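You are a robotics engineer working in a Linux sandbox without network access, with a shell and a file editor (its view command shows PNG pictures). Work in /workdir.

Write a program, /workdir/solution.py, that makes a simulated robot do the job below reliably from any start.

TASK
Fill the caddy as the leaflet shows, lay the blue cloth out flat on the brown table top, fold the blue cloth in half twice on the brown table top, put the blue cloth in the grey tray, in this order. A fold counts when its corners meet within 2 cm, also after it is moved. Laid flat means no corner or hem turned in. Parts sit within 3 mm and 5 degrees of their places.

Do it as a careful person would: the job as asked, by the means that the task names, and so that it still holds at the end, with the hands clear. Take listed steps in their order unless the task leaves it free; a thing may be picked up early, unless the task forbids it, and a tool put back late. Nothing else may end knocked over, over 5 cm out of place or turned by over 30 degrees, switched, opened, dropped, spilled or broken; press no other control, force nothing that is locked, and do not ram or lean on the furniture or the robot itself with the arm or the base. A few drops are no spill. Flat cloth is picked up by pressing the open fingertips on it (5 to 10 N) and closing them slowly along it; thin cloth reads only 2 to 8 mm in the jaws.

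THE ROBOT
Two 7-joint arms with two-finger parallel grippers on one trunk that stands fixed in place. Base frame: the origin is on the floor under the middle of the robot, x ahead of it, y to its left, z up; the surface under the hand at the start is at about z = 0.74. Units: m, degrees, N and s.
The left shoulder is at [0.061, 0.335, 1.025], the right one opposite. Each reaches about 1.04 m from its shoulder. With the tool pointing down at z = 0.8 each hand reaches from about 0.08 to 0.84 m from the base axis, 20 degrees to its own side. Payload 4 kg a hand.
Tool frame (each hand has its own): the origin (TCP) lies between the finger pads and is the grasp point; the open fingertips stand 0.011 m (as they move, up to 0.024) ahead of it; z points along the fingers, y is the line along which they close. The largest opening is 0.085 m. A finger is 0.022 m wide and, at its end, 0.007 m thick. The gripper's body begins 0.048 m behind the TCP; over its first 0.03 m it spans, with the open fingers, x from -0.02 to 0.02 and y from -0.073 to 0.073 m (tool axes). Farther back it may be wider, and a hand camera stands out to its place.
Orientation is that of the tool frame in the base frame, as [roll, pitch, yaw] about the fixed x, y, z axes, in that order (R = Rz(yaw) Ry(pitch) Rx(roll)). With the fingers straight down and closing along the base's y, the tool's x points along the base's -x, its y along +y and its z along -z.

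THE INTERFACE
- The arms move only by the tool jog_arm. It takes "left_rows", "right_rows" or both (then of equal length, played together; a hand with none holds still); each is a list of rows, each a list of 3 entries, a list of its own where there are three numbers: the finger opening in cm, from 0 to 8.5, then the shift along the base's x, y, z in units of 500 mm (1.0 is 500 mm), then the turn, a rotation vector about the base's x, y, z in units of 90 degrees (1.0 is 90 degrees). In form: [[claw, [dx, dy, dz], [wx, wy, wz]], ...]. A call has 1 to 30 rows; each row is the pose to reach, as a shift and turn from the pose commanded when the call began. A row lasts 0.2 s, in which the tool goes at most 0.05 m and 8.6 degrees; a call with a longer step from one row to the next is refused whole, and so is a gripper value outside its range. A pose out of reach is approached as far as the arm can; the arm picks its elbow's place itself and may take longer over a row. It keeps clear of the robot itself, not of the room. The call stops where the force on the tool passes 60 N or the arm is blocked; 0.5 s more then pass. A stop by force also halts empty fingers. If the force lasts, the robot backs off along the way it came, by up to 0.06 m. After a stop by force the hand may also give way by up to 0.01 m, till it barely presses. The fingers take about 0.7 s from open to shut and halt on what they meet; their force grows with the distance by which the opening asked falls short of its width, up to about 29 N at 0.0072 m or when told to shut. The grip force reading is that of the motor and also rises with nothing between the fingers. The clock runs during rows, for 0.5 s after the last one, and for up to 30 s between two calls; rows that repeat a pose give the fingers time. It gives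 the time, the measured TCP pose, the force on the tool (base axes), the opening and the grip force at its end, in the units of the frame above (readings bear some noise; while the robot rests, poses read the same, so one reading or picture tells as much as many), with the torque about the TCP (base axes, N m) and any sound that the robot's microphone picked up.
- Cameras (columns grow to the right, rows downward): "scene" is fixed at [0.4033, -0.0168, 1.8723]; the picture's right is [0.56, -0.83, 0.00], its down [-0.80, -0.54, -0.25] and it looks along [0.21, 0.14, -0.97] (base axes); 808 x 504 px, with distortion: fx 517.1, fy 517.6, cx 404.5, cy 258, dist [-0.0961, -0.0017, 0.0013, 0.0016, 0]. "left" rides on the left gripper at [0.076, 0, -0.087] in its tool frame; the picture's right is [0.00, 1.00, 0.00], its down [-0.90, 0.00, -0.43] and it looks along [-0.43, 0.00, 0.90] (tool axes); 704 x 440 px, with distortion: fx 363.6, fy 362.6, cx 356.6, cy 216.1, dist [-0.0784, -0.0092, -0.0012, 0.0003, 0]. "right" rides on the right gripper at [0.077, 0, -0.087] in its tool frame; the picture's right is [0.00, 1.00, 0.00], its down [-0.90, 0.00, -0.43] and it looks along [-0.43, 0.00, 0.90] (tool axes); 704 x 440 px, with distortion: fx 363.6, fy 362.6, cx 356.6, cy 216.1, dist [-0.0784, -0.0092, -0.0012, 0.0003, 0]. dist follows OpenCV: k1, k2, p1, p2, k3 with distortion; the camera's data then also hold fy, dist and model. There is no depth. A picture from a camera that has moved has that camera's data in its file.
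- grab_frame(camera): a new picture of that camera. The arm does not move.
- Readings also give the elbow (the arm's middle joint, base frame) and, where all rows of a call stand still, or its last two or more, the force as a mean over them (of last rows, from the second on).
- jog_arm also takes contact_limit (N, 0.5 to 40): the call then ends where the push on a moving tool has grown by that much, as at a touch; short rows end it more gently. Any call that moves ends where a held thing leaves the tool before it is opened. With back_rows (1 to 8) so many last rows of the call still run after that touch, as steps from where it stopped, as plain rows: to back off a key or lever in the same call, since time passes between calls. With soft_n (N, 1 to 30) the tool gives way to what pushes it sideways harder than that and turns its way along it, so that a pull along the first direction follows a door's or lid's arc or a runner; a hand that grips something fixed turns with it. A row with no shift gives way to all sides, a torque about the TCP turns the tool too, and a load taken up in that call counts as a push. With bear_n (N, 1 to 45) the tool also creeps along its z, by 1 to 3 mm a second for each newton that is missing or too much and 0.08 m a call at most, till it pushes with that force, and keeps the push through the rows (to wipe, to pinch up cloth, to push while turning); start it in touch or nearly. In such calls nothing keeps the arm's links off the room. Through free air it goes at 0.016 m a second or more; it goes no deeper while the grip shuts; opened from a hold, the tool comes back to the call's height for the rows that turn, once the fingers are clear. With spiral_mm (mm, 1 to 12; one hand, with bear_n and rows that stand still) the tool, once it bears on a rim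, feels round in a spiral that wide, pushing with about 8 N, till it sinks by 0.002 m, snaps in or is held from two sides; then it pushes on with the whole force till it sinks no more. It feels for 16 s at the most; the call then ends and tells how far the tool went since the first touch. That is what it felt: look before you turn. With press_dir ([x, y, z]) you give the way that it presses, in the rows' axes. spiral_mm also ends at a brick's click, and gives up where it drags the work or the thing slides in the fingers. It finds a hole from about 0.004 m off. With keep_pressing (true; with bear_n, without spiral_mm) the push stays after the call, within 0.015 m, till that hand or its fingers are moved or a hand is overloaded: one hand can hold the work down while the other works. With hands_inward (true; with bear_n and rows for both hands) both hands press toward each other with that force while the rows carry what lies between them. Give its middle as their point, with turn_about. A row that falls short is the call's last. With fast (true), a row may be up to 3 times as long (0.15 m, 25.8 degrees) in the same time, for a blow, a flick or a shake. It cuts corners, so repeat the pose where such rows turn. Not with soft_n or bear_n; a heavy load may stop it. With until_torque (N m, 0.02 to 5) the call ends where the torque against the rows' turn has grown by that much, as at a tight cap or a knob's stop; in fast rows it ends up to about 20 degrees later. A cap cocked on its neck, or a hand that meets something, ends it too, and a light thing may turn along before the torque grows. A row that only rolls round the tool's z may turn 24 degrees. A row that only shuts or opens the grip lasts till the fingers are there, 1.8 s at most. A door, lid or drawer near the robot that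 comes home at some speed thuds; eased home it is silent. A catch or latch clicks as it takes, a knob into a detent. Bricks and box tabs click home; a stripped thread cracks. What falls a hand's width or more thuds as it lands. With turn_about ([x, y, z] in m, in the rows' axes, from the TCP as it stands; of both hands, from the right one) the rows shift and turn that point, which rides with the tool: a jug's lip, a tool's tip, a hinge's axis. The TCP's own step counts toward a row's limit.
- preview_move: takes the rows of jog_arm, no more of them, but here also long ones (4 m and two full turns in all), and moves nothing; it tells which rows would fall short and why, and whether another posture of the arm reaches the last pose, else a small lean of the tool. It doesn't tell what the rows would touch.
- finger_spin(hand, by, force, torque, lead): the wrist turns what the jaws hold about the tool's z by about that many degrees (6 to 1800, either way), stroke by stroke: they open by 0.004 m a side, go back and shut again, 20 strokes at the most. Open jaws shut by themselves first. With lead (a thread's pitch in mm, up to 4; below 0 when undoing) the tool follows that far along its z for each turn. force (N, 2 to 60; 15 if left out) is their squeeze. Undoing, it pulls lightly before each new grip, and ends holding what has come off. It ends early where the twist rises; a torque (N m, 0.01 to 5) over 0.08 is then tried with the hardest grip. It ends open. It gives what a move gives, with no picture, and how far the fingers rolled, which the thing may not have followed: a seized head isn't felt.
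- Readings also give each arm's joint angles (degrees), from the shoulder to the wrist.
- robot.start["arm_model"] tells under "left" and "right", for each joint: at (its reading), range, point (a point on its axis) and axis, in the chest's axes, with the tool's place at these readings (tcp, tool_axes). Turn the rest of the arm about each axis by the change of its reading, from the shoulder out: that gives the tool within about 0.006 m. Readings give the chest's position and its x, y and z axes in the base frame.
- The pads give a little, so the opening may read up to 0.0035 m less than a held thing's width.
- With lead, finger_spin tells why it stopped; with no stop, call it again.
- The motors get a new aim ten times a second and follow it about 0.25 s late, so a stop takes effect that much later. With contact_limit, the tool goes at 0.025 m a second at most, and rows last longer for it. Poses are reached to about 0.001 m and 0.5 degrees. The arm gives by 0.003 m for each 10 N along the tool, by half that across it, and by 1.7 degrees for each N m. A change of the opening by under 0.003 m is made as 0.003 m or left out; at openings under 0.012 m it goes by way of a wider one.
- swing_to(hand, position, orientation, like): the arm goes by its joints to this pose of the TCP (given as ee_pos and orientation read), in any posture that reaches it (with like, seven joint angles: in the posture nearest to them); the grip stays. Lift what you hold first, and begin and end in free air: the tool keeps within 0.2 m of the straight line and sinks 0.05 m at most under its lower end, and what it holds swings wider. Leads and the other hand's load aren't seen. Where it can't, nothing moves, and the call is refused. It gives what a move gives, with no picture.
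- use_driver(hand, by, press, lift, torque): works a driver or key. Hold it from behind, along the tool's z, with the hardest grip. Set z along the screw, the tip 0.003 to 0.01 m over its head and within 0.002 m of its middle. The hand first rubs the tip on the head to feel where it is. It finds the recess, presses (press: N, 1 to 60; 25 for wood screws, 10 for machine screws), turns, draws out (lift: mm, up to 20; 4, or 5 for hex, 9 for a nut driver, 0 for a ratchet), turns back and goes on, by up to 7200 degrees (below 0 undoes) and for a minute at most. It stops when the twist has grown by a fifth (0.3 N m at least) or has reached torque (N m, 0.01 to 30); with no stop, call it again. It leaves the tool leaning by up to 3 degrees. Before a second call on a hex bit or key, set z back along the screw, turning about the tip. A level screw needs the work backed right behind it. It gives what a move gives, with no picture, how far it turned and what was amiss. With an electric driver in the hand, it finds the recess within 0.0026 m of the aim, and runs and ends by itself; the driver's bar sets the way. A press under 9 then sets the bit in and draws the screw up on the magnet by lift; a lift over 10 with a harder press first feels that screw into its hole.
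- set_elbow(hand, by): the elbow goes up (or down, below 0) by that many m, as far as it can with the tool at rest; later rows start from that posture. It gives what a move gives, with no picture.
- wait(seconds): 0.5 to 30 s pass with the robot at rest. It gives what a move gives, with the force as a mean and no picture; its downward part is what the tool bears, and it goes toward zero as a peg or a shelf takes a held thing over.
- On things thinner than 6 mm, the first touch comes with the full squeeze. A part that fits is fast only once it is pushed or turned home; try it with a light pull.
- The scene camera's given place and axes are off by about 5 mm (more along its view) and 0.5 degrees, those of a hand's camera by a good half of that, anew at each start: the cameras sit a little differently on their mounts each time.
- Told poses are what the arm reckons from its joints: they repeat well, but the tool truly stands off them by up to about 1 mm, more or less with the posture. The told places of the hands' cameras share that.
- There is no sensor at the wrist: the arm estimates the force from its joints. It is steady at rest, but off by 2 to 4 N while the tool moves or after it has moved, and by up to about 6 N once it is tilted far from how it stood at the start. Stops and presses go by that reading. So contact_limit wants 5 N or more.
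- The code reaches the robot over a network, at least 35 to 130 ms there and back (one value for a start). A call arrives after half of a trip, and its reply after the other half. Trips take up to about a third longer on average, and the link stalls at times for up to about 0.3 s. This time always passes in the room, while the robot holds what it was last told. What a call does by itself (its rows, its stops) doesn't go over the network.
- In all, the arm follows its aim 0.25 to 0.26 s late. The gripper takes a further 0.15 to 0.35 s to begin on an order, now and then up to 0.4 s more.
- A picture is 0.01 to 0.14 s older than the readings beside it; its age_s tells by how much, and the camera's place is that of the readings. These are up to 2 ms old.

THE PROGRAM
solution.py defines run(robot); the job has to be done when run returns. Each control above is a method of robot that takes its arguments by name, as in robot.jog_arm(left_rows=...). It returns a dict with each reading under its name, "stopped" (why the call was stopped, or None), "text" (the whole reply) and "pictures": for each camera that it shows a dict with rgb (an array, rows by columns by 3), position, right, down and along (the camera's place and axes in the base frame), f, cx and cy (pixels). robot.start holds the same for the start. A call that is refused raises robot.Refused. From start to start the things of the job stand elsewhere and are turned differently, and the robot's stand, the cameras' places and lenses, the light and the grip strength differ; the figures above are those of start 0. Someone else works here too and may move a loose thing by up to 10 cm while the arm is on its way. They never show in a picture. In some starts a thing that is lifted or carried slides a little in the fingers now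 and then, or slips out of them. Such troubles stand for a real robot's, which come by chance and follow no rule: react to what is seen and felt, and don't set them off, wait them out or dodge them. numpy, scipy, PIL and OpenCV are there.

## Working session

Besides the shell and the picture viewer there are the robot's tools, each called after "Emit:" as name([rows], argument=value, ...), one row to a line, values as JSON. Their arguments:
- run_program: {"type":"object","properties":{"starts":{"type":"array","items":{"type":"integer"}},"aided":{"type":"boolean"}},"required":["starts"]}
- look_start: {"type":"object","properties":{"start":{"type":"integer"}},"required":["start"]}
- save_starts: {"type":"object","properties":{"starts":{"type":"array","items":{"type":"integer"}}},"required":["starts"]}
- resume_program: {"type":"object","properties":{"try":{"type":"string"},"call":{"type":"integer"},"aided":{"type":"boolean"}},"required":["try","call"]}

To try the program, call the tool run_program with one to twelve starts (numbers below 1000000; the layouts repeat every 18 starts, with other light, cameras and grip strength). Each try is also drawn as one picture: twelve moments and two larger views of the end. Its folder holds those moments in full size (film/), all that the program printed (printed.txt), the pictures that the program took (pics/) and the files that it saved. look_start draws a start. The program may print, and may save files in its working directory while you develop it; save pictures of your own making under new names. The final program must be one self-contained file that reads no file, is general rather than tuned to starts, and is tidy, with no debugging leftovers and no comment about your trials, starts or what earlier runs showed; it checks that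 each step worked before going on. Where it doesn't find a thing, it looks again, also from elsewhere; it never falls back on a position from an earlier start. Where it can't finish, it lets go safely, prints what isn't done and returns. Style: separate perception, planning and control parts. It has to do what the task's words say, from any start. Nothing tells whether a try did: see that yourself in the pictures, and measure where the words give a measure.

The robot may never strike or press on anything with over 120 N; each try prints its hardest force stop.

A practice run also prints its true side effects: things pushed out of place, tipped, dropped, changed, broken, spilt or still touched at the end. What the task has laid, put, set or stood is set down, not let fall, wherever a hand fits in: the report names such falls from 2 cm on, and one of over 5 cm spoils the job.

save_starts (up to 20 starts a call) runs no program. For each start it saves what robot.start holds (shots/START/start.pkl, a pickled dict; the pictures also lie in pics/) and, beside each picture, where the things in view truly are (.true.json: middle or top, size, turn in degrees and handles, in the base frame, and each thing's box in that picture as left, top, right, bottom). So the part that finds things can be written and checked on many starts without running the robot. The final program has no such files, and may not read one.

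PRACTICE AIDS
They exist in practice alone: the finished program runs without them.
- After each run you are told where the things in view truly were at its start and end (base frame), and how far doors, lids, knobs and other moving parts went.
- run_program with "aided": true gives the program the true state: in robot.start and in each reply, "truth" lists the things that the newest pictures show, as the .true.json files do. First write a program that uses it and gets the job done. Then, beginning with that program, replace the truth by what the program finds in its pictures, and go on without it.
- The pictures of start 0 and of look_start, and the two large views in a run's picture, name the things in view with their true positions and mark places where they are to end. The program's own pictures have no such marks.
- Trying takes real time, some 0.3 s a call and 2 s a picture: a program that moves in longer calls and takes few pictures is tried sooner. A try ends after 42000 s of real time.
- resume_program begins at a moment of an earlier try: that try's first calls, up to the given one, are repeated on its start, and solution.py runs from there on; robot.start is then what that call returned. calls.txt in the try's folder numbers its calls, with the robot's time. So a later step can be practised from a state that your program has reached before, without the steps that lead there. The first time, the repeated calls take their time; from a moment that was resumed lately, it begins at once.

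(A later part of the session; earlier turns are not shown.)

```bash
cd /workdir; cat src/60_control.py src/86_cloth_job.py
```

```text
# ---------------------------------------------------------------- control

class Arms:
    """Moves both arms along poses and keeps their latest readings."""

    def __init__(self, robot):
        self.robot = robot
        self.reading = robot.start
        self.jaws = {h: min(OPEN, 100 * self.opening(h)) if self.opening(h) > 0.012 else 0.0 for h in HANDS}

    def pose(self, hand):
        pos = self.reading[hand + "_ee_pos"]
        rotation = Rotation.from_euler("xyz", self.reading[hand + "_orientation"], degrees=True)
        last_joint = self.reading[hand + "_joint angles"][6]
        return pose_of(pos, rotation, free_yaw(hand, pos) + (last_joint if hand == "right" else -last_joint))

    def opening(self, hand):
        return self.reading[hand + "_opening"]

    def holds(self, hand):
        return self.opening(hand) - self.jaws[hand] / 100 > 0.0011

    def force(self, hand):
        return np.array(self.reading[hand + "_force"])

    def jog(self, rows, **options):
        """One call; rows gives each hand's (pose, jaws) row by row. Returns why it stopped."""
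        arguments = {}
        for hand, steps in rows.items():
            now = self.pose(hand)
            back = now.rotation.inv()
            arguments[hand + "_rows"] = [[float(jaws), ((pose.pos - now.pos) / 0.5).tolist(),
                                          ((pose.rotation * back).as_rotvec(degrees=True) / 90).tolist()]
                                         for pose, jaws in steps]
            self.jaws[hand] = steps[-1][1]
        self.reading = self.robot.jog_arm(**arguments, **options)
        return self.reading["stopped"]

    def follow(self, paths, jaws=None, step=0.04, turn=8.0, hold=0, **options):
        """Takes the hands through their waypoints in step with each other. Returns why it stopped."""
        jaws = {h: self.jaws[h] if jaws is None else jaws for h in paths}
        legs = max(map(len, paths.values()))
        paths = {h: [self.pose(h), *p] + [p[-1]] * (legs - len(p)) for h, p in paths.items()}
        rows = {h: [] for h in paths}
        for i in range(legs):
            length = max(max(norm(p[i + 1].pos - p[i].pos) / step, p[i].turn_to(p[i + 1]) / turn) for p in paths.values())
            count = math.ceil(max(length, 1e-6 * (i == 0)))
            for h, p in paths.items():
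                rows[h] += [p[i].toward(p[i + 1], (k + 1) / count) for k in range(count)]
        rows = {h: r + r[-1:] * hold for h, r in rows.items()}
        total, done = max(map(len, rows.values())), 0
        while done < total:
            end = min(total, done + 30)
            for h, r in rows.items():
                now = self.pose(h)
                end = next((k for k in range(done + 1, end) if now.turn_to(r[k]) > 170), end)
            stopped = self.jog({h: [(p, jaws[h]) for p in r[done:end]] for h, r in rows.items()}, **options)
            if stopped:
                return stopped
            for h, r in rows.items():
                if norm(r[end - 1].pos - self.pose(h).pos) > 0.012 or r[end - 1].turn_to(self.pose(h)) > 5:
                    return f"the {h} arm fell short"
            done = end
        return None

    def go(self, paths, **options):
        """As follow, for moves that have to arrive."""
        stopped = self.follow(paths, **options)
        if stopped:
            raise Trouble(stopped)

    def set_jaws(self, hands, jaws):
        self.jog({h: [(self.pose(h), jaws)] for h in hands})

    def travel(self, goals, jaws=None, over=0.0):
        """A quick move through free air, first up to the height over."""
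        self.go(travel_paths({h: self.pose(h) for h in goals}, goals, over), jaws=jaws, step=0.08, turn=20, fast=True, hold=1)

    def let_go(self):
        """Sets down whatever the hands hold, and lifts them clear."""
        for hand in HANDS:
            if self.holds(hand):
                self.follow({hand: [self.pose(hand).at_height(TOUCH)]}, step=0.02, contact_limit=6)
            if self.pose(hand).pos[2] < 0.89:
                self.set_jaws([hand], min(OPEN, max(self.jaws[hand], 100 * self.opening(hand) + 1.0, 3.0)))
                self.follow({hand: [self.pose(hand).at_height(0.9)]})
        self.set_jaws(HANDS, OPEN)

    def lower(self, hand, pose, step=0.004):
        """Moves gently toward the pose till something is touched. Returns how far above it the hand stopped."""
        stopped = self.follow({hand: [pose]}, step=step, contact_limit=5.5)
        if stopped and "left the tool" in stopped:
            raise Trouble(stopped)
        return self.pose(hand).pos[2] - pose.pos[2]

    def bear(self, slides, openings, push):
        """Presses the fingertips down, then goes through these openings while each hand slides so far."""
        openings = [openings[0]] * 2 + list(openings)
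        shares = [0.0] * 2 + list(np.linspace(0, 1, len(openings) - 2))
        # A hair's shift from row to row keeps the rows from waiting for the fingers.
        self.jog({h: [(self.pose(h).shifted(share * np.asarray(slide) + [0.00015 * (k % 2), 0]), jaws)
                      for k, (share, jaws) in enumerate(zip(shares, openings))] for h, slide in slides.items()}, bear_n=push)

    def rise(self, hands, by):
        return self.follow({h: [self.pose(h).shifted([0, 0, by])] for h in hands}, step=0.025)


class Eyes:
    """Takes pictures with the hands' cameras."""

    def __init__(self, arms):
        self.arms = arms
        self.mounts = {h: None for h in HANDS}

    def picture(self, hand):
        return self.arms.robot.grab_frame(camera=hand)["pictures"][hand]

    def view(self, hand, picture):
        mount = self.mounts[hand]
        return View(picture, np.zeros(6) if mount is None else mount, self.arms.opening(hand))

    def look(self, hand):
        return self.view(hand, self.picture(hand))

    def survey(self, hands=HANDS, attempt=0):
        """Views of the whole table from high up; each attempt looks from elsewhere.
        The first one with open fingers also finds how the cameras sit."""
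        x, ys = SURVEYS[attempt % len(SURVEYS)]
        pictures = {h: [] for h in hands}
        for y in ys:
            self.arms.travel({h: tool_pose(h, [x, SIDE[h] * y, 1.07], -90 * SIDE[h]) for h in hands}, over=1.04)
            for h in hands:
                pictures[h].append(self.picture(h))
        for h in hands:
            if self.mounts[h] is None and self.arms.jaws[h] == OPEN:
                self.mounts[h] = find_mount(pictures[h], self.arms.pose(h), self.arms.opening(h))
        return [self.view(h, picture) for h in hands for picture in pictures[h]]

    def search(self, what, find, hands=HANDS, views=None):
        """What find makes of a survey, looking again from elsewhere till it finds something."""
        for attempt in range(len(SURVEYS)):
            found = find(self.survey(hands, attempt) if attempt or not views else views)
            if found is not None:
                return found
        raise Trouble(f"the {what} is not to be seen")


# ---------------------------------------------------------------- the job: the cloth

class ClothHands:
    """The single moves with the cloth: looking at it, pinching it up, laying it and letting it go."""

    def __init__(self, arms, eyes, area, whereabouts):
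        self.arms, self.eyes, self.area = arms, eyes, area
        self.whereabouts = np.asarray(whereabouts, float)

    def look(self):
        cloth = None
        for _ in range(4):
            self.arms.travel(cloth_view_poses(self.whereabouts), OPEN, over=0.9)
            cloth = find_cloth([self.eyes.look(h) for h in HANDS], self.whereabouts)
            self.whereabouts = cloth.middle if cloth else self.eyes.search("cloth", lambda seen: find_heap(seen, TABLE_GRID))
            if cloth and cloth.whole:
                break
        if cloth is None:
            raise Trouble("the cloth is not to be seen")
        return cloth

    def held(self):
        return [h for h in HANDS if self.arms.jaws[h] == 0 and self.arms.opening(h) > 0.0011]

    def span(self):
        return self.arms.pose("left").xy - self.arms.pose("right").xy

    def take(self, hold):
        """Presses the open fingertips on the cloth and closes them along it. Returns the hands that have it."""
        self.arms.travel({h: RESTING[h] for h in HANDS if h not in hold.pinches} | {h: p.at_height(0.81) for h, p in hold.pinches.items()},
                         hold.jaws, over=0.89)
        self.arms.follow({h: [p.at_height(TOUCH + 0.004)] for h, p in hold.pinches.items()}, step=0.015)
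        slides = {h: -SIDE[h] * hold.slack * unit(self.span()) for h in hold.pinches}
        self.arms.bear(slides, np.linspace(hold.jaws, 0, round(hold.jaws) + 1), hold.push)
        self.arms.rise(hold.pinches, 0.014)
        return self.held()

    def smooth_out(self, slides, jaws=4.0):
        """Sets the pinches down and draws them flat by opening the fingers on them."""
        self.arms.follow({h: [self.arms.pose(h).at_height(TOUCH + 0.004)] for h in slides}, step=0.012)
        self.arms.bear(slides, np.linspace(0, jaws, 4), 5.0)
        self.arms.rise(slides, 0.05)

    def undo(self, hold):
        self.smooth_out({h: SIDE[h] * hold.slack * unit(self.span()) for h in hold.pinches}, hold.jaws)

    def release(self, hands, jaws=1.8):
        self.arms.set_jaws(hands, jaws)
        self.arms.rise(hands, 0.05)

    def lift(self, hold, middle, width, z):
        self.arms.go(carrying_path(hold, {h: self.arms.pose(h) for h in hold.pinches}, middle, width, z))

    def stretch(self, most=0.43):
        """Draws the hands apart till the cloth between them is taut. Returns their spacing, eased."""
        room = (most - norm(self.span())) / 2 * unit(self.span())
        goals = {h: self.arms.pose(h).shifted(SIDE[h] * room) for h in HANDS}
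        self.arms.follow({h: [turned_pose(h, goal.pos, goal.yaw)] for h, goal in goals.items()}, step=0.01, contact_limit=5)
        if len(self.held()) < 2:
            raise Trouble("it slipped out of the fingers")
        return norm(self.span()) - 0.012

    def lay(self, hold, end, width, drop):
        stations = laying_stations(hold, end, drop)
        self.arms.go(paths_through(hold, stations[:1], width), step=0.03)
        self.arms.go(paths_through(hold, stations[1:], width), step=0.025)
        self.whereabouts = end - direction(hold.way) * drop / 2

    def set_down(self):
        """After a mishap: lays what is still held toward the middle of the work area."""
        holding = self.held()
        for hand in set(HANDS) - set(holding):
            self.arms.follow({hand: [self.arms.pose(hand).at_height(max(0.9, self.arms.pose(hand).pos[2])), RESTING[hand]]})
        if holding:
            here = np.mean([self.arms.pose(h).xy for h in holding], 0)
            self.whereabouts = self.area.middle(CLOTH)
            shift = self.whereabouts - here + 0.07 * unit(self.whereabouts - here)
            self.arms.follow({h: [turned_pose(h, at(self.arms.pose(h).xy + shift, TOUCH + 0.012), self.arms.pose(h).yaw)]
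                              for h in holding}, step=0.025)
            self.release(holding, 4.0)


class Spreading:
    """Brings the cloth from any state to lying flat."""

    def __init__(self, hands, posts):
        self.hands, self.area, self.posts = hands, hands.area, posts
        self.let_go, self.missed, self.poor, self.opened = [], [], 0, False

    def lay_flat(self):
        for _ in range(MOST):
            cloth = self.hands.look()
            if lies_flat(cloth):
                return cloth
            try:
                self.improve(cloth)
            except Trouble as trouble:
                print(f"cloth: {trouble}; looking again")
                self.hands.set_down()
        raise Trouble("the cloth does not come to lie flat")

    def improve(self, cloth):
        if cloth.triangle and not self.opened:
            a, b, apex = cloth.triangle
            crease = a + unit(b - a) * (unit(b - a) @ (apex - a)) + 0.008 * unit(apex - (a + b) / 2)
            self.opened = self.open_out(crease, apex)
            return
        hold = plan_spreading(cloth, self.posts, self.let_go, self.missed) if self.poor < 3 else None
        hold = hold or plan_trailing(cloth, self.posts, self.let_go, self.missed)
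        if hold is None:
            raise Trouble("no corner of it can be taken")
        got = self.hands.take(hold)
        if len(got) < len(hold.pinches):
            self.missed += [pinch.xy for h, pinch in hold.pinches.items() if h not in got]
            self.hands.undo(hold)
            return
        (self.hang_and_lay if len(got) == 2 else self.draw_out)(hold)
        self.poor = self.poor + 1 if cloth.share < 0.6 and len(got) == 2 else 0
        self.let_go, self.missed, self.opened = [self.hands.arms.pose(h).xy for h in got], [], False

    def open_out(self, crease, free_edge):
        hold, path = plan_opening(crease, free_edge)
        if not self.hands.take(hold):
            self.hands.undo(hold)
            return False
        self.hands.arms.go(path, step=0.03)
        self.hands.release(hold.pinches, 3.0)
        self.hands.whereabouts = (2 * crease + free_edge) / 3
        return True

    def hang_and_lay(self, hold):
        width = max(0.185, norm(self.hands.span()) - 0.006)
        self.hands.lift(hold, self.area.middle(CLOTH + 0.05), width, TOUCH + FULL_DROP + 0.02)
        width, way = self.hands.stretch(), direction(hold.way)
        drop, ahead = (FULL_DROP, 0.115) if width < CLOTH + 0.02 else (0.19, 0.03)
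        self.hands.lay(hold, self.area.middle(width + 0.04) + [0.007 * way[0], 0] + ahead * way, width, drop)
        self.finish(hold, way)

    def finish(self, hold, way):
        self.hands.smooth_out({h: hold.slack * (way + SIDE[h] * direction(hold.line)) for h in HANDS})

    def draw_out(self, hold):
        end, drop = np.array([self.area.middle(CLOTH)[0], self.area.left - 0.075]), 0.36
        middle, z = laying_stations(hold, end, drop)[0]
        self.hands.lift(hold, middle, 0.0, z)
        self.hands.lay(hold, end, 0.0, drop)
        self.hands.smooth_out({"right": 0.015 * direction(hold.way)})


class Folding:
    """Folds the flat cloth by lifting it along its middle and laying it down doubled, and puts it in the tray."""

    def __init__(self, hands, tray):
        self.hands, self.arms, self.area, self.tray = hands, hands.arms, hands.area, tray

    def fold(self, hold, end):
        width = norm(self.hands.span())
        middle, z = laying_stations(hold, end, HALF_DROP)[0]
        self.hands.lift(hold, middle, width, z)
        self.hands.lay(hold, end, width, HALF_DROP)
        self.hands.release(HANDS)
        return self.hands.look()

    def take_middle(self, plan, cloth):
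        for attempt in range(4):
            hold = plan(cloth, (0, 0.004, -0.004, 0)[attempt])
            if len(self.hands.take(hold)) == 2 and max(self.arms.opening(h) for h in HANDS) < 0.007:
                return hold
            self.hands.undo(hold)
            cloth = self.hands.look()
        raise Trouble("its middle can't be pinched up")

    def first(self, cloth):
        hold = self.take_middle(lambda seen, _: plan_first_fold(seen), cloth)
        return self.fold(hold, np.array([self.area.middle(CLOTH)[0], min(self.area.left - 0.05, 0.03)]))

    def second(self, cloth):
        hold = self.take_middle(plan_second_fold, cloth)
        return self.fold(hold, np.array([max(self.area.near + 0.185, 0.535), min(self.area.left - 0.135, -0.1)]))

    def into_tray(self, cloth):
        near, far = across_middle(cloth, 0)
        self.tray.slide_to(Placed(far + [0.042 + TRAY / 2, 0], 0.0))
        cloth = self.hands.look()
        hold, path = plan_drawing_in(cloth, self.tray.place, 0.012)
        if not self.hands.take(hold):
            raise Trouble("it can't be pinched up")
        self.arms.go(path, step=0.02)
        self.hands.release(hold.pinches, 2.5)
        self.hands.whereabouts = self.tray.place.xy
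        return self.hands.look()
```

```bash
cd /workdir; cat src/80_caddy_job.py src/82_tray_job.py dev/h0.py dev/h1.py dev/hook.py
```

```text
# ---------------------------------------------------------------- the job: the caddy

class CaddyWork:
    """Puts the parts into the caddy with the left hand, in the leaflet's order."""

    HAND = "left"
    NUDGES = np.array([(0, 0), (0, 0), (1, 0), (-1, 0), (0, 1), (0, -1), (1, 1), (-1, -1), (1, -1), (-1, 1)]) * 0.0014

    def __init__(self, arms, eyes):
        self.arms, self.eyes = arms, eyes
        self.caddy, self.loose, self.seated, self.views = None, {}, [], []

    def fill(self, views):
        self.scan(views)
        for part in PARTS:
            for attempt in itertools.count(1):
                try:
                    self.put(part)
                    break
                except Trouble as trouble:
                    if attempt == 6:
                        raise Trouble(f"the {part.name} is not in the caddy: {trouble}")
                    print(f"{part.name}: {trouble}; looking again")
                    self.arms.let_go()
                    self.scan(self.eyes.survey([self.HAND], attempt - 1))
        return self.caddy

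    def scan(self, views):
        """Finds the caddy and the parts that are not in it."""
        self.views = views
        self.locate_caddy(views)
        self.loose = {part: find_part(views, part, TABLE_GRID) for part in PARTS if part not in self.seated}

    def locate_caddy(self, views=None):
        like = self.caddy.yaw if self.seated else None
        self.caddy = self.eyes.search("caddy", lambda seen: find_caddy(seen, TABLE_GRID, self.in_caddy(), like), [self.HAND], views)

    def hole(self, part):
        return at(self.caddy.point([part.place, 0]), CADDY_FLOOR)

    def in_caddy(self):
        return [(part, Stance(self.hole(part))) for part in self.seated]

    def posts(self, but=None):
        standing = [(p, s) for p, s in [*self.loose.items(), *self.in_caddy()] if p != but and s and s.upright]
        return [post for part, stance in standing for post in part_posts(part, stance.foot)]

    def put(self, part):
        if self.loose[part] is None:
            self.loose[part] = self.eyes.search(part.name, lambda seen: find_part(seen, part, TABLE_GRID), [self.HAND])
        if not self.loose[part].upright:
            self.stand_up(part)
        grip = self.pick(part)
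        self.insert(part, *self.aim(part, grip))
        self.check_seat(part)

    def close_look(self, part, pose):
        """Looks at a loose part from this pose. Returns whether it is still where it was thought to be."""
        self.arms.travel({self.HAND: pose}, OPEN, over=0.9)
        view, before = self.eyes.look(self.HAND), self.loose[part]
        found = find_part([view], part, Grid(before.foot[:2] - 0.16, before.foot[:2] + 0.16, 0.002))
        stance, share = refine_part([view], part, found or before)
        if found is None and share < 0.45:
            raise Trouble("it is not where it was")
        self.loose[part] = right_way_round(view, part, stance)
        moved = stance.foot - before.foot + part.height / 2 * (stance.axis - before.axis)
        return norm(moved) < 0.015 and stance.upright == before.upright

    def clasp(self, part, path):
        self.arms.go({self.HAND: path}, jaws=wide_jaws(part), step=0.025)
        self.arms.set_jaws([self.HAND], 200 * part.radius - part.squeeze)
        if self.arms.opening(self.HAND) < 2 * part.radius - 0.004:
            raise Trouble("the fingers closed on nothing")

    def release(self, part):
        self.arms.set_jaws([self.HAND], wide_jaws(part) - 0.6)
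        self.arms.go({self.HAND: [self.arms.pose(self.HAND).at_height(0.89)]})

    def pick(self, part):
        for _ in range(4):
            foot, others = self.loose[part].foot, self.posts(part)
            grip, yaw = plan_grip(self.HAND, part, foot, self.hole(part), self.caddy, others + caddy_posts(self.caddy), others)
            if self.close_look(part, grip.pose(foot + [0, 0, 0.135 - grip.height], yaw)):
                foot = self.loose[part].foot
                self.clasp(part, [grip.pose(foot + [0, 0, 0.13 - grip.height], yaw), grip.pose(foot, yaw)])
                return grip
            if not self.loose[part].upright:
                break
        raise Trouble("it does not stay where it is")

    def aim(self, part, grip):
        """Holds the part over its hole and measures both. Returns the grip as it now is, and the yaw."""
        for _ in range(4):
            hole = self.hole(part)
            _, yaw = best_yaw(self.HAND, grip, hole, wide_jaws(part) - 0.6, self.posts(part), self.caddy.yaw + 180)
            self.arms.travel({self.HAND: grip.pose(at(hole, CARRY), yaw)}, over=CARRY + grip.height + 0.012)
            view, held = self.eyes.look(self.HAND), grip.stance(self.arms.pose(self.HAND))
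            slide, match = slide_of(view, part, held)
            if match < 0.72 or not -0.005 < slide < 0.018:
                self.set_down(part, grip, self.loose[part].foot)
                raise Trouble("it has shifted in the fingers")
            if slide > 0.003:
                grip = replace(grip, height=grip.height + slide)
                held = grip.stance(self.arms.pose(self.HAND))
            caddy, share = refine_caddy([view], self.caddy, [*self.in_caddy(), (part, held)])
            if share > 0.6 and norm(caddy.xy - self.caddy.xy) < 0.012:
                self.caddy = caddy
                return grip, yaw
            self.locate_caddy()
        self.set_down(part, grip, self.loose[part].foot)
        raise Trouble("its hole is not to be seen")

    def insert(self, part, grip, yaw):
        """Lowers the part into its hole. Where it meets the rim, it is lifted and tried a hair aside."""
        for count, nudge in enumerate(self.NUDGES):
            if count == 1:
                grip, yaw = self.aim(part, grip)
            hole = self.hole(part) + at(Placed(np.zeros(2), yaw).way(nudge), 0)
            self.arms.go({self.HAND: [grip.pose(at(hole, CADDY_TOP + 0.008), yaw)]}, step=0.03)
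            if self.arms.lower(self.HAND, grip.pose(hole - 0.006 * UP, yaw)) < 0.006 + 0.009:
                self.release(part)
                return
            self.arms.go({self.HAND: [self.arms.pose(self.HAND).shifted([0, 0, 0.01])]})
        self.set_down(part, grip, self.loose[part].foot)
        raise Trouble("it does not go into its hole")

    def check_seat(self, part):
        self.arms.set_jaws([self.HAND], OPEN)
        view, hole = self.eyes.look(self.HAND), self.hole(part)
        stance, share = refine_part([view], part, Stance(hole))
        if share < 0.33 or norm(stance.foot - hole) > 0.005:
            raise Trouble("it does not stand in its hole")
        self.seated.append(part)
        del self.loose[part]

    def set_down(self, part, grip, foot):
        """Stands the held part on the table."""
        _, yaw = best_yaw(self.HAND, grip, foot, wide_jaws(part), self.posts(part) + caddy_posts(self.caddy))
        self.arms.travel({self.HAND: grip.pose(foot + 0.04 * UP, yaw)}, over=CARRY + grip.height)
        self.arms.lower(self.HAND, grip.pose(foot - 0.012 * UP, yaw))
        self.release(part)
        self.loose[part] = Stance(at(foot, TABLE))

    def stand_up(self, part):
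        """Stands a fallen part up: it is taken with the hand leaning toward its top, and put down leaning
        the other way. If the arm can't take it so, it is first laid on a free spot where it can."""
        spot = free_spot(bare_table(self.views, TABLE_GRID), TABLE_GRID, SHOULDER[self.HAND][:2] + [0.5, -0.12])
        for _ in range(7):
            if self.loose[part].upright:
                return
            above = plan_taking_level(self.HAND, part, self.loose[part]).at_height(0.87)
            if not self.close_look(part, within_reach(self.HAND, above)):
                continue
            stance, posts = self.loose[part], self.posts(part) + caddy_posts(self.caddy)
            pose, grip = plan_raising(self.HAND, part, stance, posts) or (plan_taking_level(self.HAND, part, stance), None)
            self.clasp(part, [pose.at_height(0.88), pose])
            if grip:
                self.arms.go({self.HAND: [pose.at_height(CARRY + grip.height)]})
                self.set_down(part, grip, at(spot, TABLE))
                return
            laid = plan_relaying(self.HAND, part, spot, posts)
            goal = tool_pose(self.HAND, at(spot, pose.pos[2]), pose.yaw + bearing(laid.axis) - bearing(stance.axis))
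            self.arms.travel({self.HAND: goal.shifted([0, 0, 0.012])}, over=0.89)
            self.arms.lower(self.HAND, goal.shifted([0, 0, -0.003]))
            self.release(part)
            self.loose[part] = laid
        raise Trouble("it can't be stood up")


# ---------------------------------------------------------------- the job: the tray

class TrayWork:
    """Slides the tray by its near rim: out of the cloth's way, and back to its own place."""

    def __init__(self, arms, eyes, views):
        self.arms, self.eyes = arms, eyes
        self.home = self.place = eyes.search("tray", lambda seen: find_tray(seen, TABLE_GRID), views=views)

    def look(self):
        grid = Grid(self.place.xy - 0.3, self.place.xy + 0.3, 0.002)
        views = []
        for pose in tray_view_poses(self.place):
            self.arms.travel({"right": pose}, OPEN, over=0.95)
            views.append(self.eyes.look("right"))
        self.place = find_tray(views, grid) or self.eyes.search("tray", lambda seen: find_tray(seen, TABLE_GRID))

    def is_at(self, goal):
        return norm(self.place.xy - goal.xy) < 0.015 and abs(nearest_angle(self.place.yaw - goal.yaw, 0, 90)) < 6

    def slide_to(self, goal):
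        self.arms.travel({"left": RESTING["left"]}, over=0.95)
        for _ in range(4):
            self.look()
            if self.is_at(goal):
                return
            start = rim_pose(self.place)
            end = rim_pose(Placed(goal.xy, nearest_angle(goal.yaw, self.place.yaw, 90)))
            self.arms.travel({"right": start.at_height(0.82)}, 3.2, over=0.9)
            if not self.arms.follow({"right": [start]}, step=0.015, contact_limit=8):
                self.arms.set_jaws(["right"], 0.0)
                if self.arms.opening("right") > 0.0012:
                    self.arms.follow({"right": [end]}, step=0.025, turn=4)
                    self.place = goal
                self.arms.set_jaws(["right"], 2.0)
            self.arms.go({"right": [self.arms.pose("right").at_height(0.84)]})
        raise Trouble("the tray won't slide to its place")


MOST=9
def metrics(c): return f"share {c.share:.2f}"+(' TRI' if c.triangle else '')+(f" L{(c.lengths*1e3).round().astype(int).tolist()} g{[(round(k.gap*1e3),round(k.angle)) for k in c.corners]} sw{[round(c.swerve(*s)*1e3) for s in c.sides]}".replace(' ','').replace(']','] ') if all(k.gap<.04 and abs(k.angle-90)<25 for k in c.corners) else '')
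_look=ClothHands.look
def look(self): c=_look(self); SPY.say('LOOK '+metrics(c)+' '+pairs(),[]); return c
ClothHands.look=look
def rel(h):
    c=corners(); p=arms.pose(h); d=np.linalg.norm(c-p.pos,axis=1); k=int(np.argmin(d))
    return f"{h[0]}:c{k}{(p.rotation.inv().apply(c[k]-p.pos)*1e3).round().astype(int).tolist()}o{arms.opening(h)*1e3:.1f}y{p.yaw:.0f}".replace(' ','')
def after(cls,name,pics=False):
    f=getattr(cls,name)
    def g(self,*a,**k):
        r=f(self,*a,**k); hs=[h for h in HANDS if arms.jaws[h]==0]
        log(' ',name,f'#{SPY.n}',f'{r:.3f}' if isinstance(r,float) else '',*[rel(h) for h in hs],pairs())
        if pics: snap(hs)
        return r
    setattr(cls,name,g)
after(ClothHands,'take',True); after(ClothHands,'stretch'); after(ClothHands,'lay',True)
def setup(robot,with_caddy=True):
    begin(robot); arms.jaws={h:OPEN for h in HANDS}
    views=eyes.survey(); arms.travel({'right':RESTING['right']})
    work=CaddyWork(arms,eyes)
    if with_caddy: work.fill(views); views=eyes.survey(); SPY.say('caddy done',[],False)
    else: work.scan(views)
    tray=TrayWork(arms,eyes,views); bare=bare_table(views,TABLE_GRID); c=find_heap(views,TABLE_GRID)
    cloth=find_cloth(views,c); taken=obstacles(bare,TABLE_GRID,work.caddy,tray.place,cloth); area=plan_work_area(taken,TABLE_GRID,near_edge(bare,TABLE_GRID))
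    log(area); tray.slide_to(plan_parking(taken,TABLE_GRID,area,tray.place))
    return ClothHands(arms,eyes,area,c),work.posts()+caddy_posts(work.caddy),tray
MOST=7
def metrics(c): return f"share {c.share:.2f}"+(' TRI' if c.triangle else '')+(f" L{(c.lengths*1e3).round().astype(int).tolist()} g{[(round(k.gap*1e3),round(k.angle)) for k in c.corners]} sw{[round(c.swerve(*s)*1e3) for s in c.sides]}".replace(' ','').replace(']','] ') if all(k.gap<.04 and abs(k.angle-90)<25 for k in c.corners) else '')
_look=ClothHands.look
def look(self): c=_look(self); SPY.say('LOOK '+metrics(c)+' '+pairs(),[]); return c
ClothHands.look=look
def rel(h):
    c=corners(); p=arms.pose(h); d=np.linalg.norm(c-p.pos,axis=1); k=int(np.argmin(d))
    return f"{h[0]}:c{k}{(p.rotation.inv().apply(c[k]-p.pos)*1e3).round().astype(int).tolist()}o{arms.opening(h)*1e3:.1f}y{p.yaw:.0f}".replace(' ','')
def after(cls,name,pics=False):
    f=getattr(cls,name)
    def g(self,*a,**k):
        r=f(self,*a,**k); hs=[h for h in HANDS if arms.jaws[h]==0]
        log(' ',name,f'#{SPY.n}',f'{r:.3f}' if isinstance(r,float) else '',*[rel(h) for h in hs],pairs())
        if pics: snap(hs)
        return r
    setattr(cls,name,g)
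after(ClothHands,'take',True); after(ClothHands,'stretch'); after(ClothHands,'lay',True)
def setup(robot,with_caddy=True):
    begin(robot); arms.jaws={h:OPEN for h in HANDS}
    views=eyes.survey(); arms.travel({'right':RESTING['right']})
    work=CaddyWork(arms,eyes)
    if with_caddy: work.fill(views); views=eyes.survey(); SPY.say('caddy done',[],False)
    else: work.scan(views)
    tray=TrayWork(arms,eyes,views); bare=bare_table(views,TABLE_GRID); c=find_heap(views,TABLE_GRID)
    cloth=find_cloth(views,c); taken=obstacles(bare,TABLE_GRID,work.caddy,tray.place,cloth); area=plan_work_area(taken,TABLE_GRID,near_edge(bare,TABLE_GRID))
    log(area); tray.slide_to(plan_parking(taken,TABLE_GRID,area,tray.place))
    return ClothHands(arms,eyes,area,c),work.posts()+caddy_posts(work.caddy),tray
def run(robot):
    v=int(abs(robot.start['left_ee_pos'][0])*1e4+abs(robot.start['right_ee_pos'][1])*1e4)%4; log('variant first',['two','one'][v%2],'release',['slide','plain'][v//2])
    hands,posts,tray=setup(robot); S=Spreading(hands,posts); S.poor=3*(v%2)
    if v//2: S.finish=lambda hold,way: hands.release(HANDS,3.0)
    try: cloth=S.lay_flat()
    except Trouble as e:
        log('NOT FLAT',e); cloth=hands.look()
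        if cloth.share<.9: return
    F=Folding(hands,tray); cloth=F.first(cloth); cloth=F.second(cloth); F.into_tray(cloth); tray.slide_to(tray.home); SPY.say('END '+pairs(),[])

# ================= dev hooks
import pickle, time
def log(*a):
    with open('log.txt','a') as f: f.write(' '.join(map(str,a))+'\n')
class Spy:
    def __init__(s,robot):
        s.r=robot; s.start=robot.start; s.Refused=robot.Refused; s.T={}; s.n=0; s.t0=time.time(); s.last=robot.start; s.upd(robot.start); s.k=0
    def upd(s,r):
        for t in r.get('truth',[]): s.T[t['name']]=t
    def __getattr__(s,name):
        def call(**kw):
            r=getattr(s.r,name)(**kw); s.n+=1; s.upd(r)
            if 'left_ee_pos' in r: s.last=r
            if name=='grab_frame':
                import sys; f=sys._getframe(1); names=[]
                while f and len(names)<4:
                    if f.f_code.co_name not in('picture','<listcomp>','<dictcomp>','g'): names.append(f.f_code.co_name)
                    f=f.f_back
                cam=kw['camera']; s.k+=1; tag=names[1] if names[0]=='look' and len(names)>1 else names[0]
                pickle.dump((r['pictures'][cam],dict(s.T),{k:v for k,v in s.last.items() if k not in('pictures','truth')}),open(f'p{s.n:03d}{cam[0]}_{tag}.pkl','wb'))
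            elif r.get('stopped') and 'as much as was asked' not in r['stopped']: log('  STOP',s.n,str(r['stopped'])[:110])
            return r
        return call
    def say(s,tag,hs=HANDS,cloth=True):
        L=s.last; t=s.T.get('blue cloth')
        log(tag,f"#{s.n} t{L['t']:.0f} rt{time.time()-s.t0:.0f}",*[f"|{h[0]} {(np.array(L[h+'_ee_pos'])*1000).round().astype(int).tolist()} F{np.round(L[h+'_force']).astype(int).tolist()} o{L[h+'_opening']*1000:.1f}".replace(', ',',') for h in hs],
            *([str((np.array(t['own_corners'])*1000-[0,0,740]).round().astype(int).tolist()).replace(' ',''),t.get('lies_open')] if t and cloth else []))
def trace(cls,name,hs=HANDS,cloth=True):
    f=getattr(cls,name)
    def g(self,*a,**k):
        try: r=f(self,*a,**k)
        except Trouble as e: SPY.say(name+' TROUBLE '+str(e),hs,cloth); raise
        SPY.say(name+(' -> '+str(np.round(r,3)) if isinstance(r,(float,bool,np.bool_)) else ''),hs,cloth); return r
    setattr(cls,name,g)
_print=print
def print(*a): log('PRINT',*a)
def _wrap_survey(f):
    def survey(self,*a,**k):
        had={h:self.mounts[h] is None for h in HANDS}; r=f(self,*a,**k)
        for h in HANDS:
            if had[h] and self.mounts[h] is not None: log('mount',h,(self.mounts[h]*1000).round(2))
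        return r
    return survey
Eyes.survey=_wrap_survey(Eyes.survey)
def spyfn(name,fmt):
    f=globals()[name]
    def g(*a,**k):
        r=f(*a,**k); log('  ',name,fmt(r,*a)); return r
    globals()[name]=g
```

```bash
cd /workdir; cat dev/xl.py | head -60; for s in 59 60 62; do echo "== $s"; cat runs/033_start$s/log.txt | cut -c1-330; done
```

```text
arms=eyes=None
def corners(): return np.array(SPY.T['blue cloth']['own_corners'])
def pairs():
    c=corners(); return ' '.join(f'{i}{j}:{norm(c[i]-c[j])*1e3:.0f}' for i,j in itertools.combinations(range(4),2) if norm(c[i]-c[j])<0.08)
def begin(robot):
    global SPY,arms,eyes; SPY=Spy(robot); arms=Arms(SPY); eyes=Eyes(arms); return arms,eyes
def look(tag='look',z=1.06):
    c=SPY.T['blue cloth']['centre']; arms.travel({h:tool_pose(h,[c[0],c[1]+SIDE[h]*.13,z],-90*SIDE[h]) for h in HANDS},OPEN,over=0.9)
    for h in HANDS: eyes.look(h)
    SPY.say('LOOK '+tag+' '+pairs(),[])
def snap(hs=HANDS):
    for h in hs: eyes.look(h)
def press_pinch(P,w,push,steps=2,lift=0.015):
    arms.follow({h:[p.at_height(TOUCH+0.003)] for h,p in P.items()},step=0.015)
    arms.bear({h:[w,w,w]+list(np.linspace(w,0,steps+1)[1:]) for h in P},push); SPY.say('shut',list(P),False)
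    arms.follow({h:[arms.pose(h).shifted([0,0,lift])] for h in P}); SPY.say('pinched',list(P))
def lay(H,end,way,across,wd,yaws,lean=0,step=.02):
    def pp(back,z): return {h:Pose(at(end-way*back+SIDE[h]*wd/2*across,TOUCH+z),yaws[h],tuple(-SIDE[h]*lean*across)) for h in HANDS}
    st=[pp(H+.08,H+.02),pp(H+.05,H-.005),pp(H-.01,H-.035),pp(.03,.022),pp(0,.004)]
    arms.go({h:[st[0][h]] for h in HANDS},step=0.03); SPY.say('hang')
    arms.go({h:[s[h] for s in st[1:]] for h in HANDS},step=step); SPY.say('laid '+pairs())
def release(w=1.5):
    arms.set_jaws(HANDS,w); arms.go({h:[arms.pose(h).shifted([0,0,.05])] for h in HANDS},step=.025); SPY.say('released '+pairs())
def skew(tag,ps=((0,2),(0,3))):
    c=corners()[:,:2]; a,b=arms.pose('left'),arms.pose('right'); u=unit(a.xy-b.xy); v=leftward(u); L=np.column_stack([(c-b.xy)@u,np.abs((c-b.xy)@v)])*1e3
    log('   SKEW',tag,[(L[i]-L[j]).round().astype(int).tolist() for i,j in ps],'tq',[np.round(SPY.last[h+'_torque'],2).tolist() for h in HANDS])
def pinch2(P,w,push,steps=4,slide=None,lift=0.012,pre=3):
    """slide: hand -> xy shift over the closing"""
    arms.follow({h:[p.at_height(TOUCH+0.003)] for h,p in P.items()},step=0.015)
    ops=[w]*pre+list(np.linspace(w,0,steps+1)[1:]); sh=[0]*pre+list(np.linspace(0,1,steps+1)[1:]); slide=slide or {}
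    arms.jog({h:[(arms.pose(h).shifted([0.00015*(k%2)]).shifted(f*np.array(slide.get(h,(0,0)))),o) for k,(o,f) in enumerate(zip(ops,sh))] for h in P},bear_n=push); SPY.say('shut',list(P),False)
    if lift: arms.follow({h:[arms.pose(h).shifted([0,0,lift])] for h in P}); SPY.say('pinched',list(P))
def iron(sw,pin_xy,a,b,gap=.0035,step=.012):
    pn='left' if sw=='right' else 'right'; u=unit(np.subtract(b,a)); best=None
    for y1 in (90,-90):
        for y2 in range(0,360,30):
            S=tool_pose(sw,at(a,TOUCH),bearing(u)+y1); Pn=tool_pose(pn,at(pin_xy,TOUCH),y2)
            sc=min(gap_between_hands(S,Pn),.04)-abs(nearest_angle(S.yaw-bearing(u)-y1,0))/200-(abs(S.yaw-free_yaw(sw,a))+abs(Pn.yaw-free_yaw(pn,pin_xy)))/20000
            if best is None or sc>best[0]: best=(sc,S,Pn)
    _,S,Pn=best
    arms.travel({sw:S.at_height(.79),pn:Pn.at_height(.79)},0.0,over=.84)
    arms.follow({sw:[S.at_height(TOUCH+.004)],pn:[Pn.at_height(TOUCH+.002)]},step=.015)
    arms.jog({pn:[(arms.pose(pn),0.0)]*3},bear_n=14,keep_pressing=True); SPY.say('pin',HANDS,False)
    p=arms.pose(sw).at_height(TOUCH+gap); arms.follow({sw:[p,p.shifted(np.subtract(b,a)*.65)]},step=step); SPY.say('half')
    arms.follow({sw:[p.shifted(np.subtract(b,a))]},step=step); SPY.say('swiped')
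    arms.go({h:[arms.pose(h).shifted([0,0,.04])] for h in HANDS})
def pin_and(sw,pin_xy,a,u):
    pn='left' if sw=='right' else 'right'; best=None
    for y1 in (90,-90):
        for y2 in range(0,360,30):
            S=tool_pose(sw,at(a,TOUCH),bearing(u)+y1); Pn=tool_pose(pn,at(pin_xy,TOUCH),y2)
            sc=min(gap_between_hands(S,Pn),.04)-abs(nearest_angle(S.yaw-bearing(u)-y1,0))/200-(abs(S.yaw-free_yaw(sw,a))+abs(Pn.yaw-free_yaw(pn,pin_xy)))/20000
            if best is None or sc>best[0]: best=(sc,S,Pn)
    _,S,Pn=best
    arms.travel({sw:S.at_height(.79),pn:Pn.at_height(.79)},0.0,over=.84)
    arms.follow({sw:[S.at_height(TOUCH+.008)],pn:[Pn.at_height(TOUCH+.002)]},step=.015)
    arms.jog({pn:[(arms.pose(pn),0.0)]*3},bear_n=10,keep_pressing=True); return S
== 59
variant first one release plain
mount left [-3.18  1.59  0.16  0.   -0.34 -1.21]
mount right [-1.99  4.09 -5.27  0.31  0.82  0.33]
PRINT putty tub: it has shifted in the fingers; looking again
caddy done #85 t122 rt415
WorkArea(near=0.33, right=-0.4019999999999998, left=0.1530000000000007)
LOOK share 0.27L[148,164,202,104] g[(12,113),(12,105),(20,72),(5,81)] sw[11,11,11,7]  01:67 #107 t160 rt530 [[410,61,11],[467,27,1],[615,-1,1],[551,126,8]] 0.26
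  take #111  r:c2[12,1,18]o3.3y-205 01:67
  lay #115  r:c2[13,0,17]o3.3y-90 01:62 13:22
LOOK share 0.30 01:63 13:22 #123 t194 rt846 [[493,-207,1],[494,-145,9],[498,94,11],[491,-124,4]] 0.29
  take #127  l:c2[19,-1,13]o4.0y-98 r:c0[21,1,13]o2.0y-257 01:46 03:72 13:26
  stretch #131 0.342 l:c2[19,-1,12]o4.0y-135 r:c0[21,0,13]o2.0y-225 13:70
  lay #133  l:c2[19,-1,13]o4.0y-135 r:c0[21,0,13]o2.0y-225 13:59
LOOK share 0.39 TRI 13:59 #140 t220 rt1133 [[531,-305,19],[399,-134,1],[538,50,10],[358,-91,3]] 0.38
  take #145  r:c1[-38,-30,34]o0.9y-92 13:50
LOOK share 0.39 TRI 13:57 #153 t244 rt1275 [[532,-304,19],[396,-132,2],[532,52,11],[354,-94,3]] 0.39
  take #158  r:c1[-35,-30,36]o1.5y-91 13:41
LOOK share 0.67  #166 t271 rt1425 [[536,-309,2],[392,-130,4],[556,70,1],[568,-100,4]] 0.63
  take #170  l:c2[30,1,16]o2.4y-82 r:c1[-26,-5,32]o1.5y-167 
  stretch #174 0.197 l:c2[30,1,15]o2.4y-72 r:c1[-25,1,36]o1.5y-135 
  lay #176  l:c2[30,1,16]o2.4y-77 r:c1[-28,0,27]o1.5y-135 
LOOK share 0.73  #183 t298 rt1665 [[621,-197,6],[338,-189,3],[357,65,1],[517,57,1]] 0.69
  take #188  l:c1[-22,7,11]o2.0y-135 r:c0[-28,0,14]o1.5y-42 
  stretch #192 0.227 l:c1[-21,7,8]o2.0y-225 r:c0[-29,-1,14]o1.5y-135 
  lay #194  l:c1[-21,6,8]o2.0y-225 r:c0[-28,0,14]o1.5y-135 
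LOOK share 0.94L[282,282,268,264] g[(-3,88),(5,92),(1,91),(-2,94)] sw[3,8,3,5]   #201 t328 rt1870 [[340,-216,11],[347,54,13],[617,68,1],[626,-212,1]] 0.88
  take #205  l:c2[28,7,12]o2.0y-131 r:c3[33,4,34]o0.0y-223 
NOT FLAT the cloth does not come to lie flat
LOOK share 0.96L[278,278,272,287] g[(-1,87),(2,93),(-2,89),(0,91)] sw[4,7,5,1]   #213 t343 rt1957 [[350,-227,8],[350,62,7],[629,66,8],[630,-215,1]] 0.91
  take #218  l:c2[22,130,28]o2.0y-88 r:c3[-17,124,36]o2.0y-88 
  lay #223  l:c2[21,132,23]o2.0y-180 r:c0[-32,118,26]o2.0y-180 03:13 12:6
LOOK share 0.52L[300,140,292,140] g[(8,90),(-2,92),(0,90),(5,93)] sw[7,1,2,1]  03:14 12:7 #230 t377 rt2227 [[328,-89,1],[624,-102,1],[628,-103,7],[338,-99,1]] 0.5
  take #234  l:c3[-119,-118,32]o2.9y-91 r:c3[6,119,32]o9.7y-271 03:13 12:8
LOOK share 0.49L[276,143,282,143] g[(9,88),(-2,92),(4,89),(6,93)] sw[5,1,7,1]  03:14 12:6 #242 t402 rt2605 [[338,-97,1],[612,-107,1],[613,-108,7],[350,-104,3]] 0.46
  take #246  l:c3[-138,-97,32]o2.9y-93 r:c3[19,99,32]o2.9y-273 03:18 12:7
  lay #251  l:c2[-133,-106,30]o3.3y-90 r:c3[20,100,24]o2.9y-270 01:12 02:12 03:18 12:23 13:30 23:8
LOOK share 0.28L[163,142,149,153] g[(11,88),(4,92),(3,97),(6,91)] sw[3,1,2,1]  01:11 02:13 03:14 12:23 13:24 23:4 #258 t428 rt2950 [[417,-173,2],[408,-167,1],[430,-175,1],[430,-176,5]] 0.27
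LOOK share 0.28L[164,143,149,154] g[(11,87),(5,90),(3,96),(6,90)] sw[2,2,3,1]  01:11 02:13 03:14 12:23 13:24 23:4 #280 t464 rt3063 [[417,-173,2],[408,-167,1],[430,-175,1],[430,-176,5]] 0.27
  take #285  r:c3[-52,-107,31]o1.5y-86 01:7 02:18 03:28 12:24 13:33 23:24
LOOK share 0.34L[194,157,164,162] g[(13,84),(18,82),(9,99),(9,93)] sw[8,5,3,2]  01:8 02:24 03:45 12:21 13:50 23:40 #293 t492 rt3323 [[613,-111,10],[609,-118,8],[624,-132,5],[658,-111,10]] 0.29
END 01:10 02:25 03:44 12:20 13:49 23:40 #311 t523 rt3471 [[386,-306,9],[387,-316,7],[407,-319,5],[423,-283,11]] 0.29
== 60
variant first one release plain
mount left [-1.88  4.13 -0.53 -0.2  -0.01  0.43]
mount right [-0.5   1.14 -6.9   0.22  0.33 -3.05]
caddy done #68 t89 rt299
WorkArea(near=0.36300000000000016, right=-0.35099999999999976, left=0.2670000000000008)
LOOK share 0.23 01:68 #90 t125 rt410 [[484,163,6],[540,124,1],[625,11,1],[605,227,1]] 0.23
  take #94  r:c0[-32,6,26]o2.1y-192 01:65
  lay #98  r:c0[-29,12,19]o2.1y-270 13:39
LOOK share 0.44 13:38 #105 t153 rt658 [[512,233,2],[569,66,1],[458,-157,1],[602,47,1]] 0.43
  take #110  l:c0[-36,9,20]o2.1y-271 r:c2[-23,0,25]o2.1y-67 13:40
  stretch #114 0.352 l:c0[-35,12,23]o2.1y-225 r:c2[-22,1,27]o2.1y-134 13:35
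  lay #116  l:c0[-34,12,23]o2.1y-225 r:c2[-22,0,27]o2.1y-135 13:36
LOOK share 0.45 TRI 13:35 #123 t183 rt905 [[451,173,1],[660,-13,1],[484,-220,2],[626,-23,3]] 0.44
  take #128  r:c3[-17,28,33]o1.8y-86 13:53
LOOK share 0.93  #136 t210 rt1086 [[455,184,9],[656,-10,1],[487,-233,3],[391,-42,2]] 0.87
  take #140  l:c1[25,-2,18]o2.1y-178 r:c2[29,-4,10]o2.4y-267 
  stretch #144 0.224 l:c1[25,-3,18]o1.8y-135 r:c2[29,-2,11]o2.4y-225 
  lay #146  l:c1[25,-2,15]o1.8y-135 r:c2[29,-2,10]o2.4y-225 
LOOK share 0.97L[269,263,296,295] g[(6,92),(-3,91),(-2,94),(7,83)] sw[4,4,4,3]   #153 t238 rt1289 [[374,167,1],[666,139,4],[665,-132,14],[383,-124,1]] 0.91
  take #157  l:c0[-24,0,20]o2.1y-229 r:c3[-34,0,34]o0.0y-131 
LOOK share 1.00L[282,288,285,295] g[(4,90),(1,84),(2,93),(4,84)] sw[6,2,4,3]   #165 t254 rt1375 [[372,165,3],[658,145,3],[660,-142,6],[376,-129,2]] 0.93
  take #170  l:c1[11,131,30]o2.1y-90 r:c3[-15,-126,32]o2.1y-90 
  lay #175  l:c0[25,130,27]o2.1y-180 r:c3[-18,127,27]o2.1y-180 01:13 23:12
LOOK share 0.52L[305,143,286,144] g[(-2,89),(2,89),(0,94),(6,88)] sw[4,1,12,3]  01:14 23:12 #182 t285 rt1632 [[669,-100,1],[656,-104,3],[363,-102,4],[374,-97,1]] 0.49
  take #186  l:c1[-116,117,30]o3.8y-92 r:c1[8,-116,32]o3.2y-271 01:17 23:10
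  lay #191  l:c1[-115,-115,29]o3.8y-90 r:c1[5,115,27]o3.2y-270 01:20 02:19 03:8 12:20 13:18 23:11
LOOK share 0.28L[149,150,151,152] g[(0,91),(3,90),(11,92),(13,91)] sw[1,1,4,2]  01:21 02:20 03:7 12:22 13:19 23:13 #198 t311 rt1913 [[411,-151,1],[430,-160,1],[412,-168,11],[411,-158,3]] 0.27
LOOK share 0.28L[149,150,152,153] g[(-1,91),(2,90),(12,92),(13,91)] sw[2,1,3,1]  01:21 02:20 03:7 12:22 13:19 23:13 #220 t346 rt2013 [[411,-151,1],[430,-160,1],[412,-168,11],[411,-158,3]] 0.27
  take #225  r:c1[-71,-106,31]o3.2y-91 01:21 02:34 03:7 12:25 13:19 23:29
LOOK share 0.32L[162,157,161,178] g[(10,90),(7,90),(13,96),(20,84)] sw[4,1,4,7]  01:5 02:31 03:7 12:28 13:5 23:25 #233 t372 rt2255 [[644,-140,6],[647,-144,5],[652,-167,20],[644,-147,7]] 0.27
END 01:5 02:31 03:7 12:28 13:5 23:25 #252 t404 rt2377 [[630,-206,6],[634,-209,5],[642,-231,20],[631,-213,7]] 0.27
== 62
variant first two release plain
mount left [ 1.93  2.69 -4.03 -0.05 -0.3  -2.92]
mount right [-1.73  0.23  4.75 -0.49 -0.39 -0.55]
caddy done #68 t92 rt310
WorkArea(near=0.36600000000000016, right=-0.35099999999999976, left=0.20100000000000073)
LOOK share 0.30 01:56 #90 t130 rt430 [[513,145,7],[554,108,1],[661,-1,1],[751,136,28]] 0.28
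  take #95  l:c0[14,0,14]o2.4y-350 r:c2[-10,36,20]o1.9y-106 01:38
  stretch #99 0.320 l:c0[14,1,15]o2.4y-355 r:c2[-45,-6,47]o1.9y-135 13:61
  lay #101  l:c0[15,0,14]o2.4y-359 r:c2[-25,36,27]o1.9y-135 13:66
LOOK share 0.56 TRI 13:66 #109 t167 rt755 [[469,89,22],[680,-61,1],[494,-283,1],[621,-90,3]] 0.53
  take #114  r:c3[-21,12,19]o1.9y-89 13:63
LOOK share 0.49  #122 t188 rt868 [[446,125,5],[432,-70,3],[472,-279,14],[330,-98,15]] 0.45
  take #126  l:c0[26,-6,11]o2.9y-76 r:c3[-25,0,16]o1.6y-165 
  stretch #130 0.207 l:c0[26,-5,11]o2.9y-66 r:c3[-25,4,17]o1.6y-135 
  lay #132  l:c0[26,-6,11]o2.9y-69 r:c3[-24,4,15]o1.6y-135 
LOOK share 0.64  #139 t218 rt1131 [[378,107,2],[573,38,2],[658,-157,1],[368,-145,5]] 0.6
  take #144  l:c3[-29,4,22]o1.9y-142 r:c2[-22,-1,14]o1.9y-41 
  stretch #148 0.242 l:c3[-22,4,32]o1.9y-225 r:c2[-23,0,13]o1.9y-134 
  lay #150  l:c3[-12,8,28]o1.9y-225 r:c2[-22,0,13]o1.9y-135 
LOOK share 1.00L[296,290,253,282] g[(-1,91),(4,91),(2,91),(-1,103)] sw[4,3,3,8]   #157 t251 rt1389 [[648,132,9],[669,-157,2],[374,-170,7],[379,102,1]] 0.93
  take #161  l:c0[29,0,21]o1.9y-129 r:c1[34,-4,32]o0.0y-222 
LOOK share 1.00L[287,291,257,288] g[(-1,90),(5,90),(0,92),(-1,106)] sw[2,4,4,10]   #169 t268 rt1491 [[661,129,5],[675,-160,2],[390,-180,7],[383,101,1]] 0.93
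  take #173  l:c0[29,0,11]o1.9y-129 r:c1[20,-9,30]o1.9y-224 
  stretch #177 0.227 l:c0[29,1,10]o1.9y-135 r:c1[14,-10,29]o1.9y-225 
  lay #179  l:c0[29,0,10]o1.9y-135 r:c1[17,-7,22]o1.9y-225 
LOOK share 0.92L[289,250,275,296] g[(1,90),(2,73),(-5,86),(3,91)] sw[6,30,3,5]   #186 t297 rt1719 [[665,104,15],[665,-153,2],[379,-189,5],[383,106,2]] 0.86
  take #190  l:c3[-24,0,32]o1.9y-227 r:c2[-25,0,13]o1.9y-131 
  stretch #194 0.231 l:c3[-20,4,39]o1.9y-225 r:c2[-25,0,14]o2.4y-135 
  lay #196  l:c3[-8,12,27]o1.9y-225 r:c2[-25,0,13]o1.9y-135 
NOT FLAT the cloth does not come to lie flat
LOOK share 0.92L[285,288,263,260] g[(-4,74),(0,93),(-1,91),(6,92)] sw[8,5,4,24]   #203 t327 rt1930 [[656,125,9],[660,-171,5],[372,-165,7],[384,73,1]] 0.84
  take #208  l:c0[34,111,29]o1.9y-91 r:c1[-9,128,31]o1.9y-91 
  lay #213  l:c0[31,110,20]o1.9y-180 r:c2[-30,126,27]o1.9y-180 03:41 12:22
LOOK share 0.55L[311,160,289,143] g[(6,88),(18,85),(1,91),(2,97)] sw[3,15,8,1]  03:40 12:22 #220 t360 rt2190 [[679,-82,10],[384,-103,8],[364,-96,1],[658,-115,2]] 0.52
  take #224  l:c1[-118,-115,24]o2.9y-90 r:c1[-1,114,24]o3.2y-270 03:32 12:29
  lay #229  l:c1[-118,-116,17]o3.2y-90 r:c3[15,113,24]o3.2y-270 01:17 02:20 03:22 12:33 13:18 23:41
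LOOK share 0.29L[165,149,149,152] g[(22,84),(4,97),(6,88),(7,98)] sw[11,2,1,3]  01:15 02:20 03:22 12:30 13:19 23:40 #236 t388 rt2628 [[424,-156,1],[432,-156,14],[406,-148,1],[437,-173,6]] 0.27
LOOK share 0.29L[164,149,150,152] g[(22,84),(4,97),(7,88),(7,99)] sw[11,2,1,3]  01:15 02:20 03:22 12:30 13:19 23:40 #258 t425 rt2749 [[424,-156,1],[432,-156,14],[406,-148,1],[437,-173,6]] 0.27
  take #263  r:c1[-61,-113,22]o1.9y-90 01:14 02:18 03:21 12:29 13:17 23:37
LOOK share 0.32L[181,154,158,166] g[(26,83),(14,91),(11,90),(6,97)] sw[10,5,2,7]  01:16 02:18 03:20 12:32 13:14 23:38 #271 t453 rt3054 [[661,-140,5],[674,-143,14],[646,-130,6],[673,-156,9]] 0.27
END 01:17 02:18 03:21 12:32 13:13 23:38 #290 t485 rt3169 [[464,-187,5],[477,-190,15],[448,-179,7],[478,-202,9]] 0.27
```

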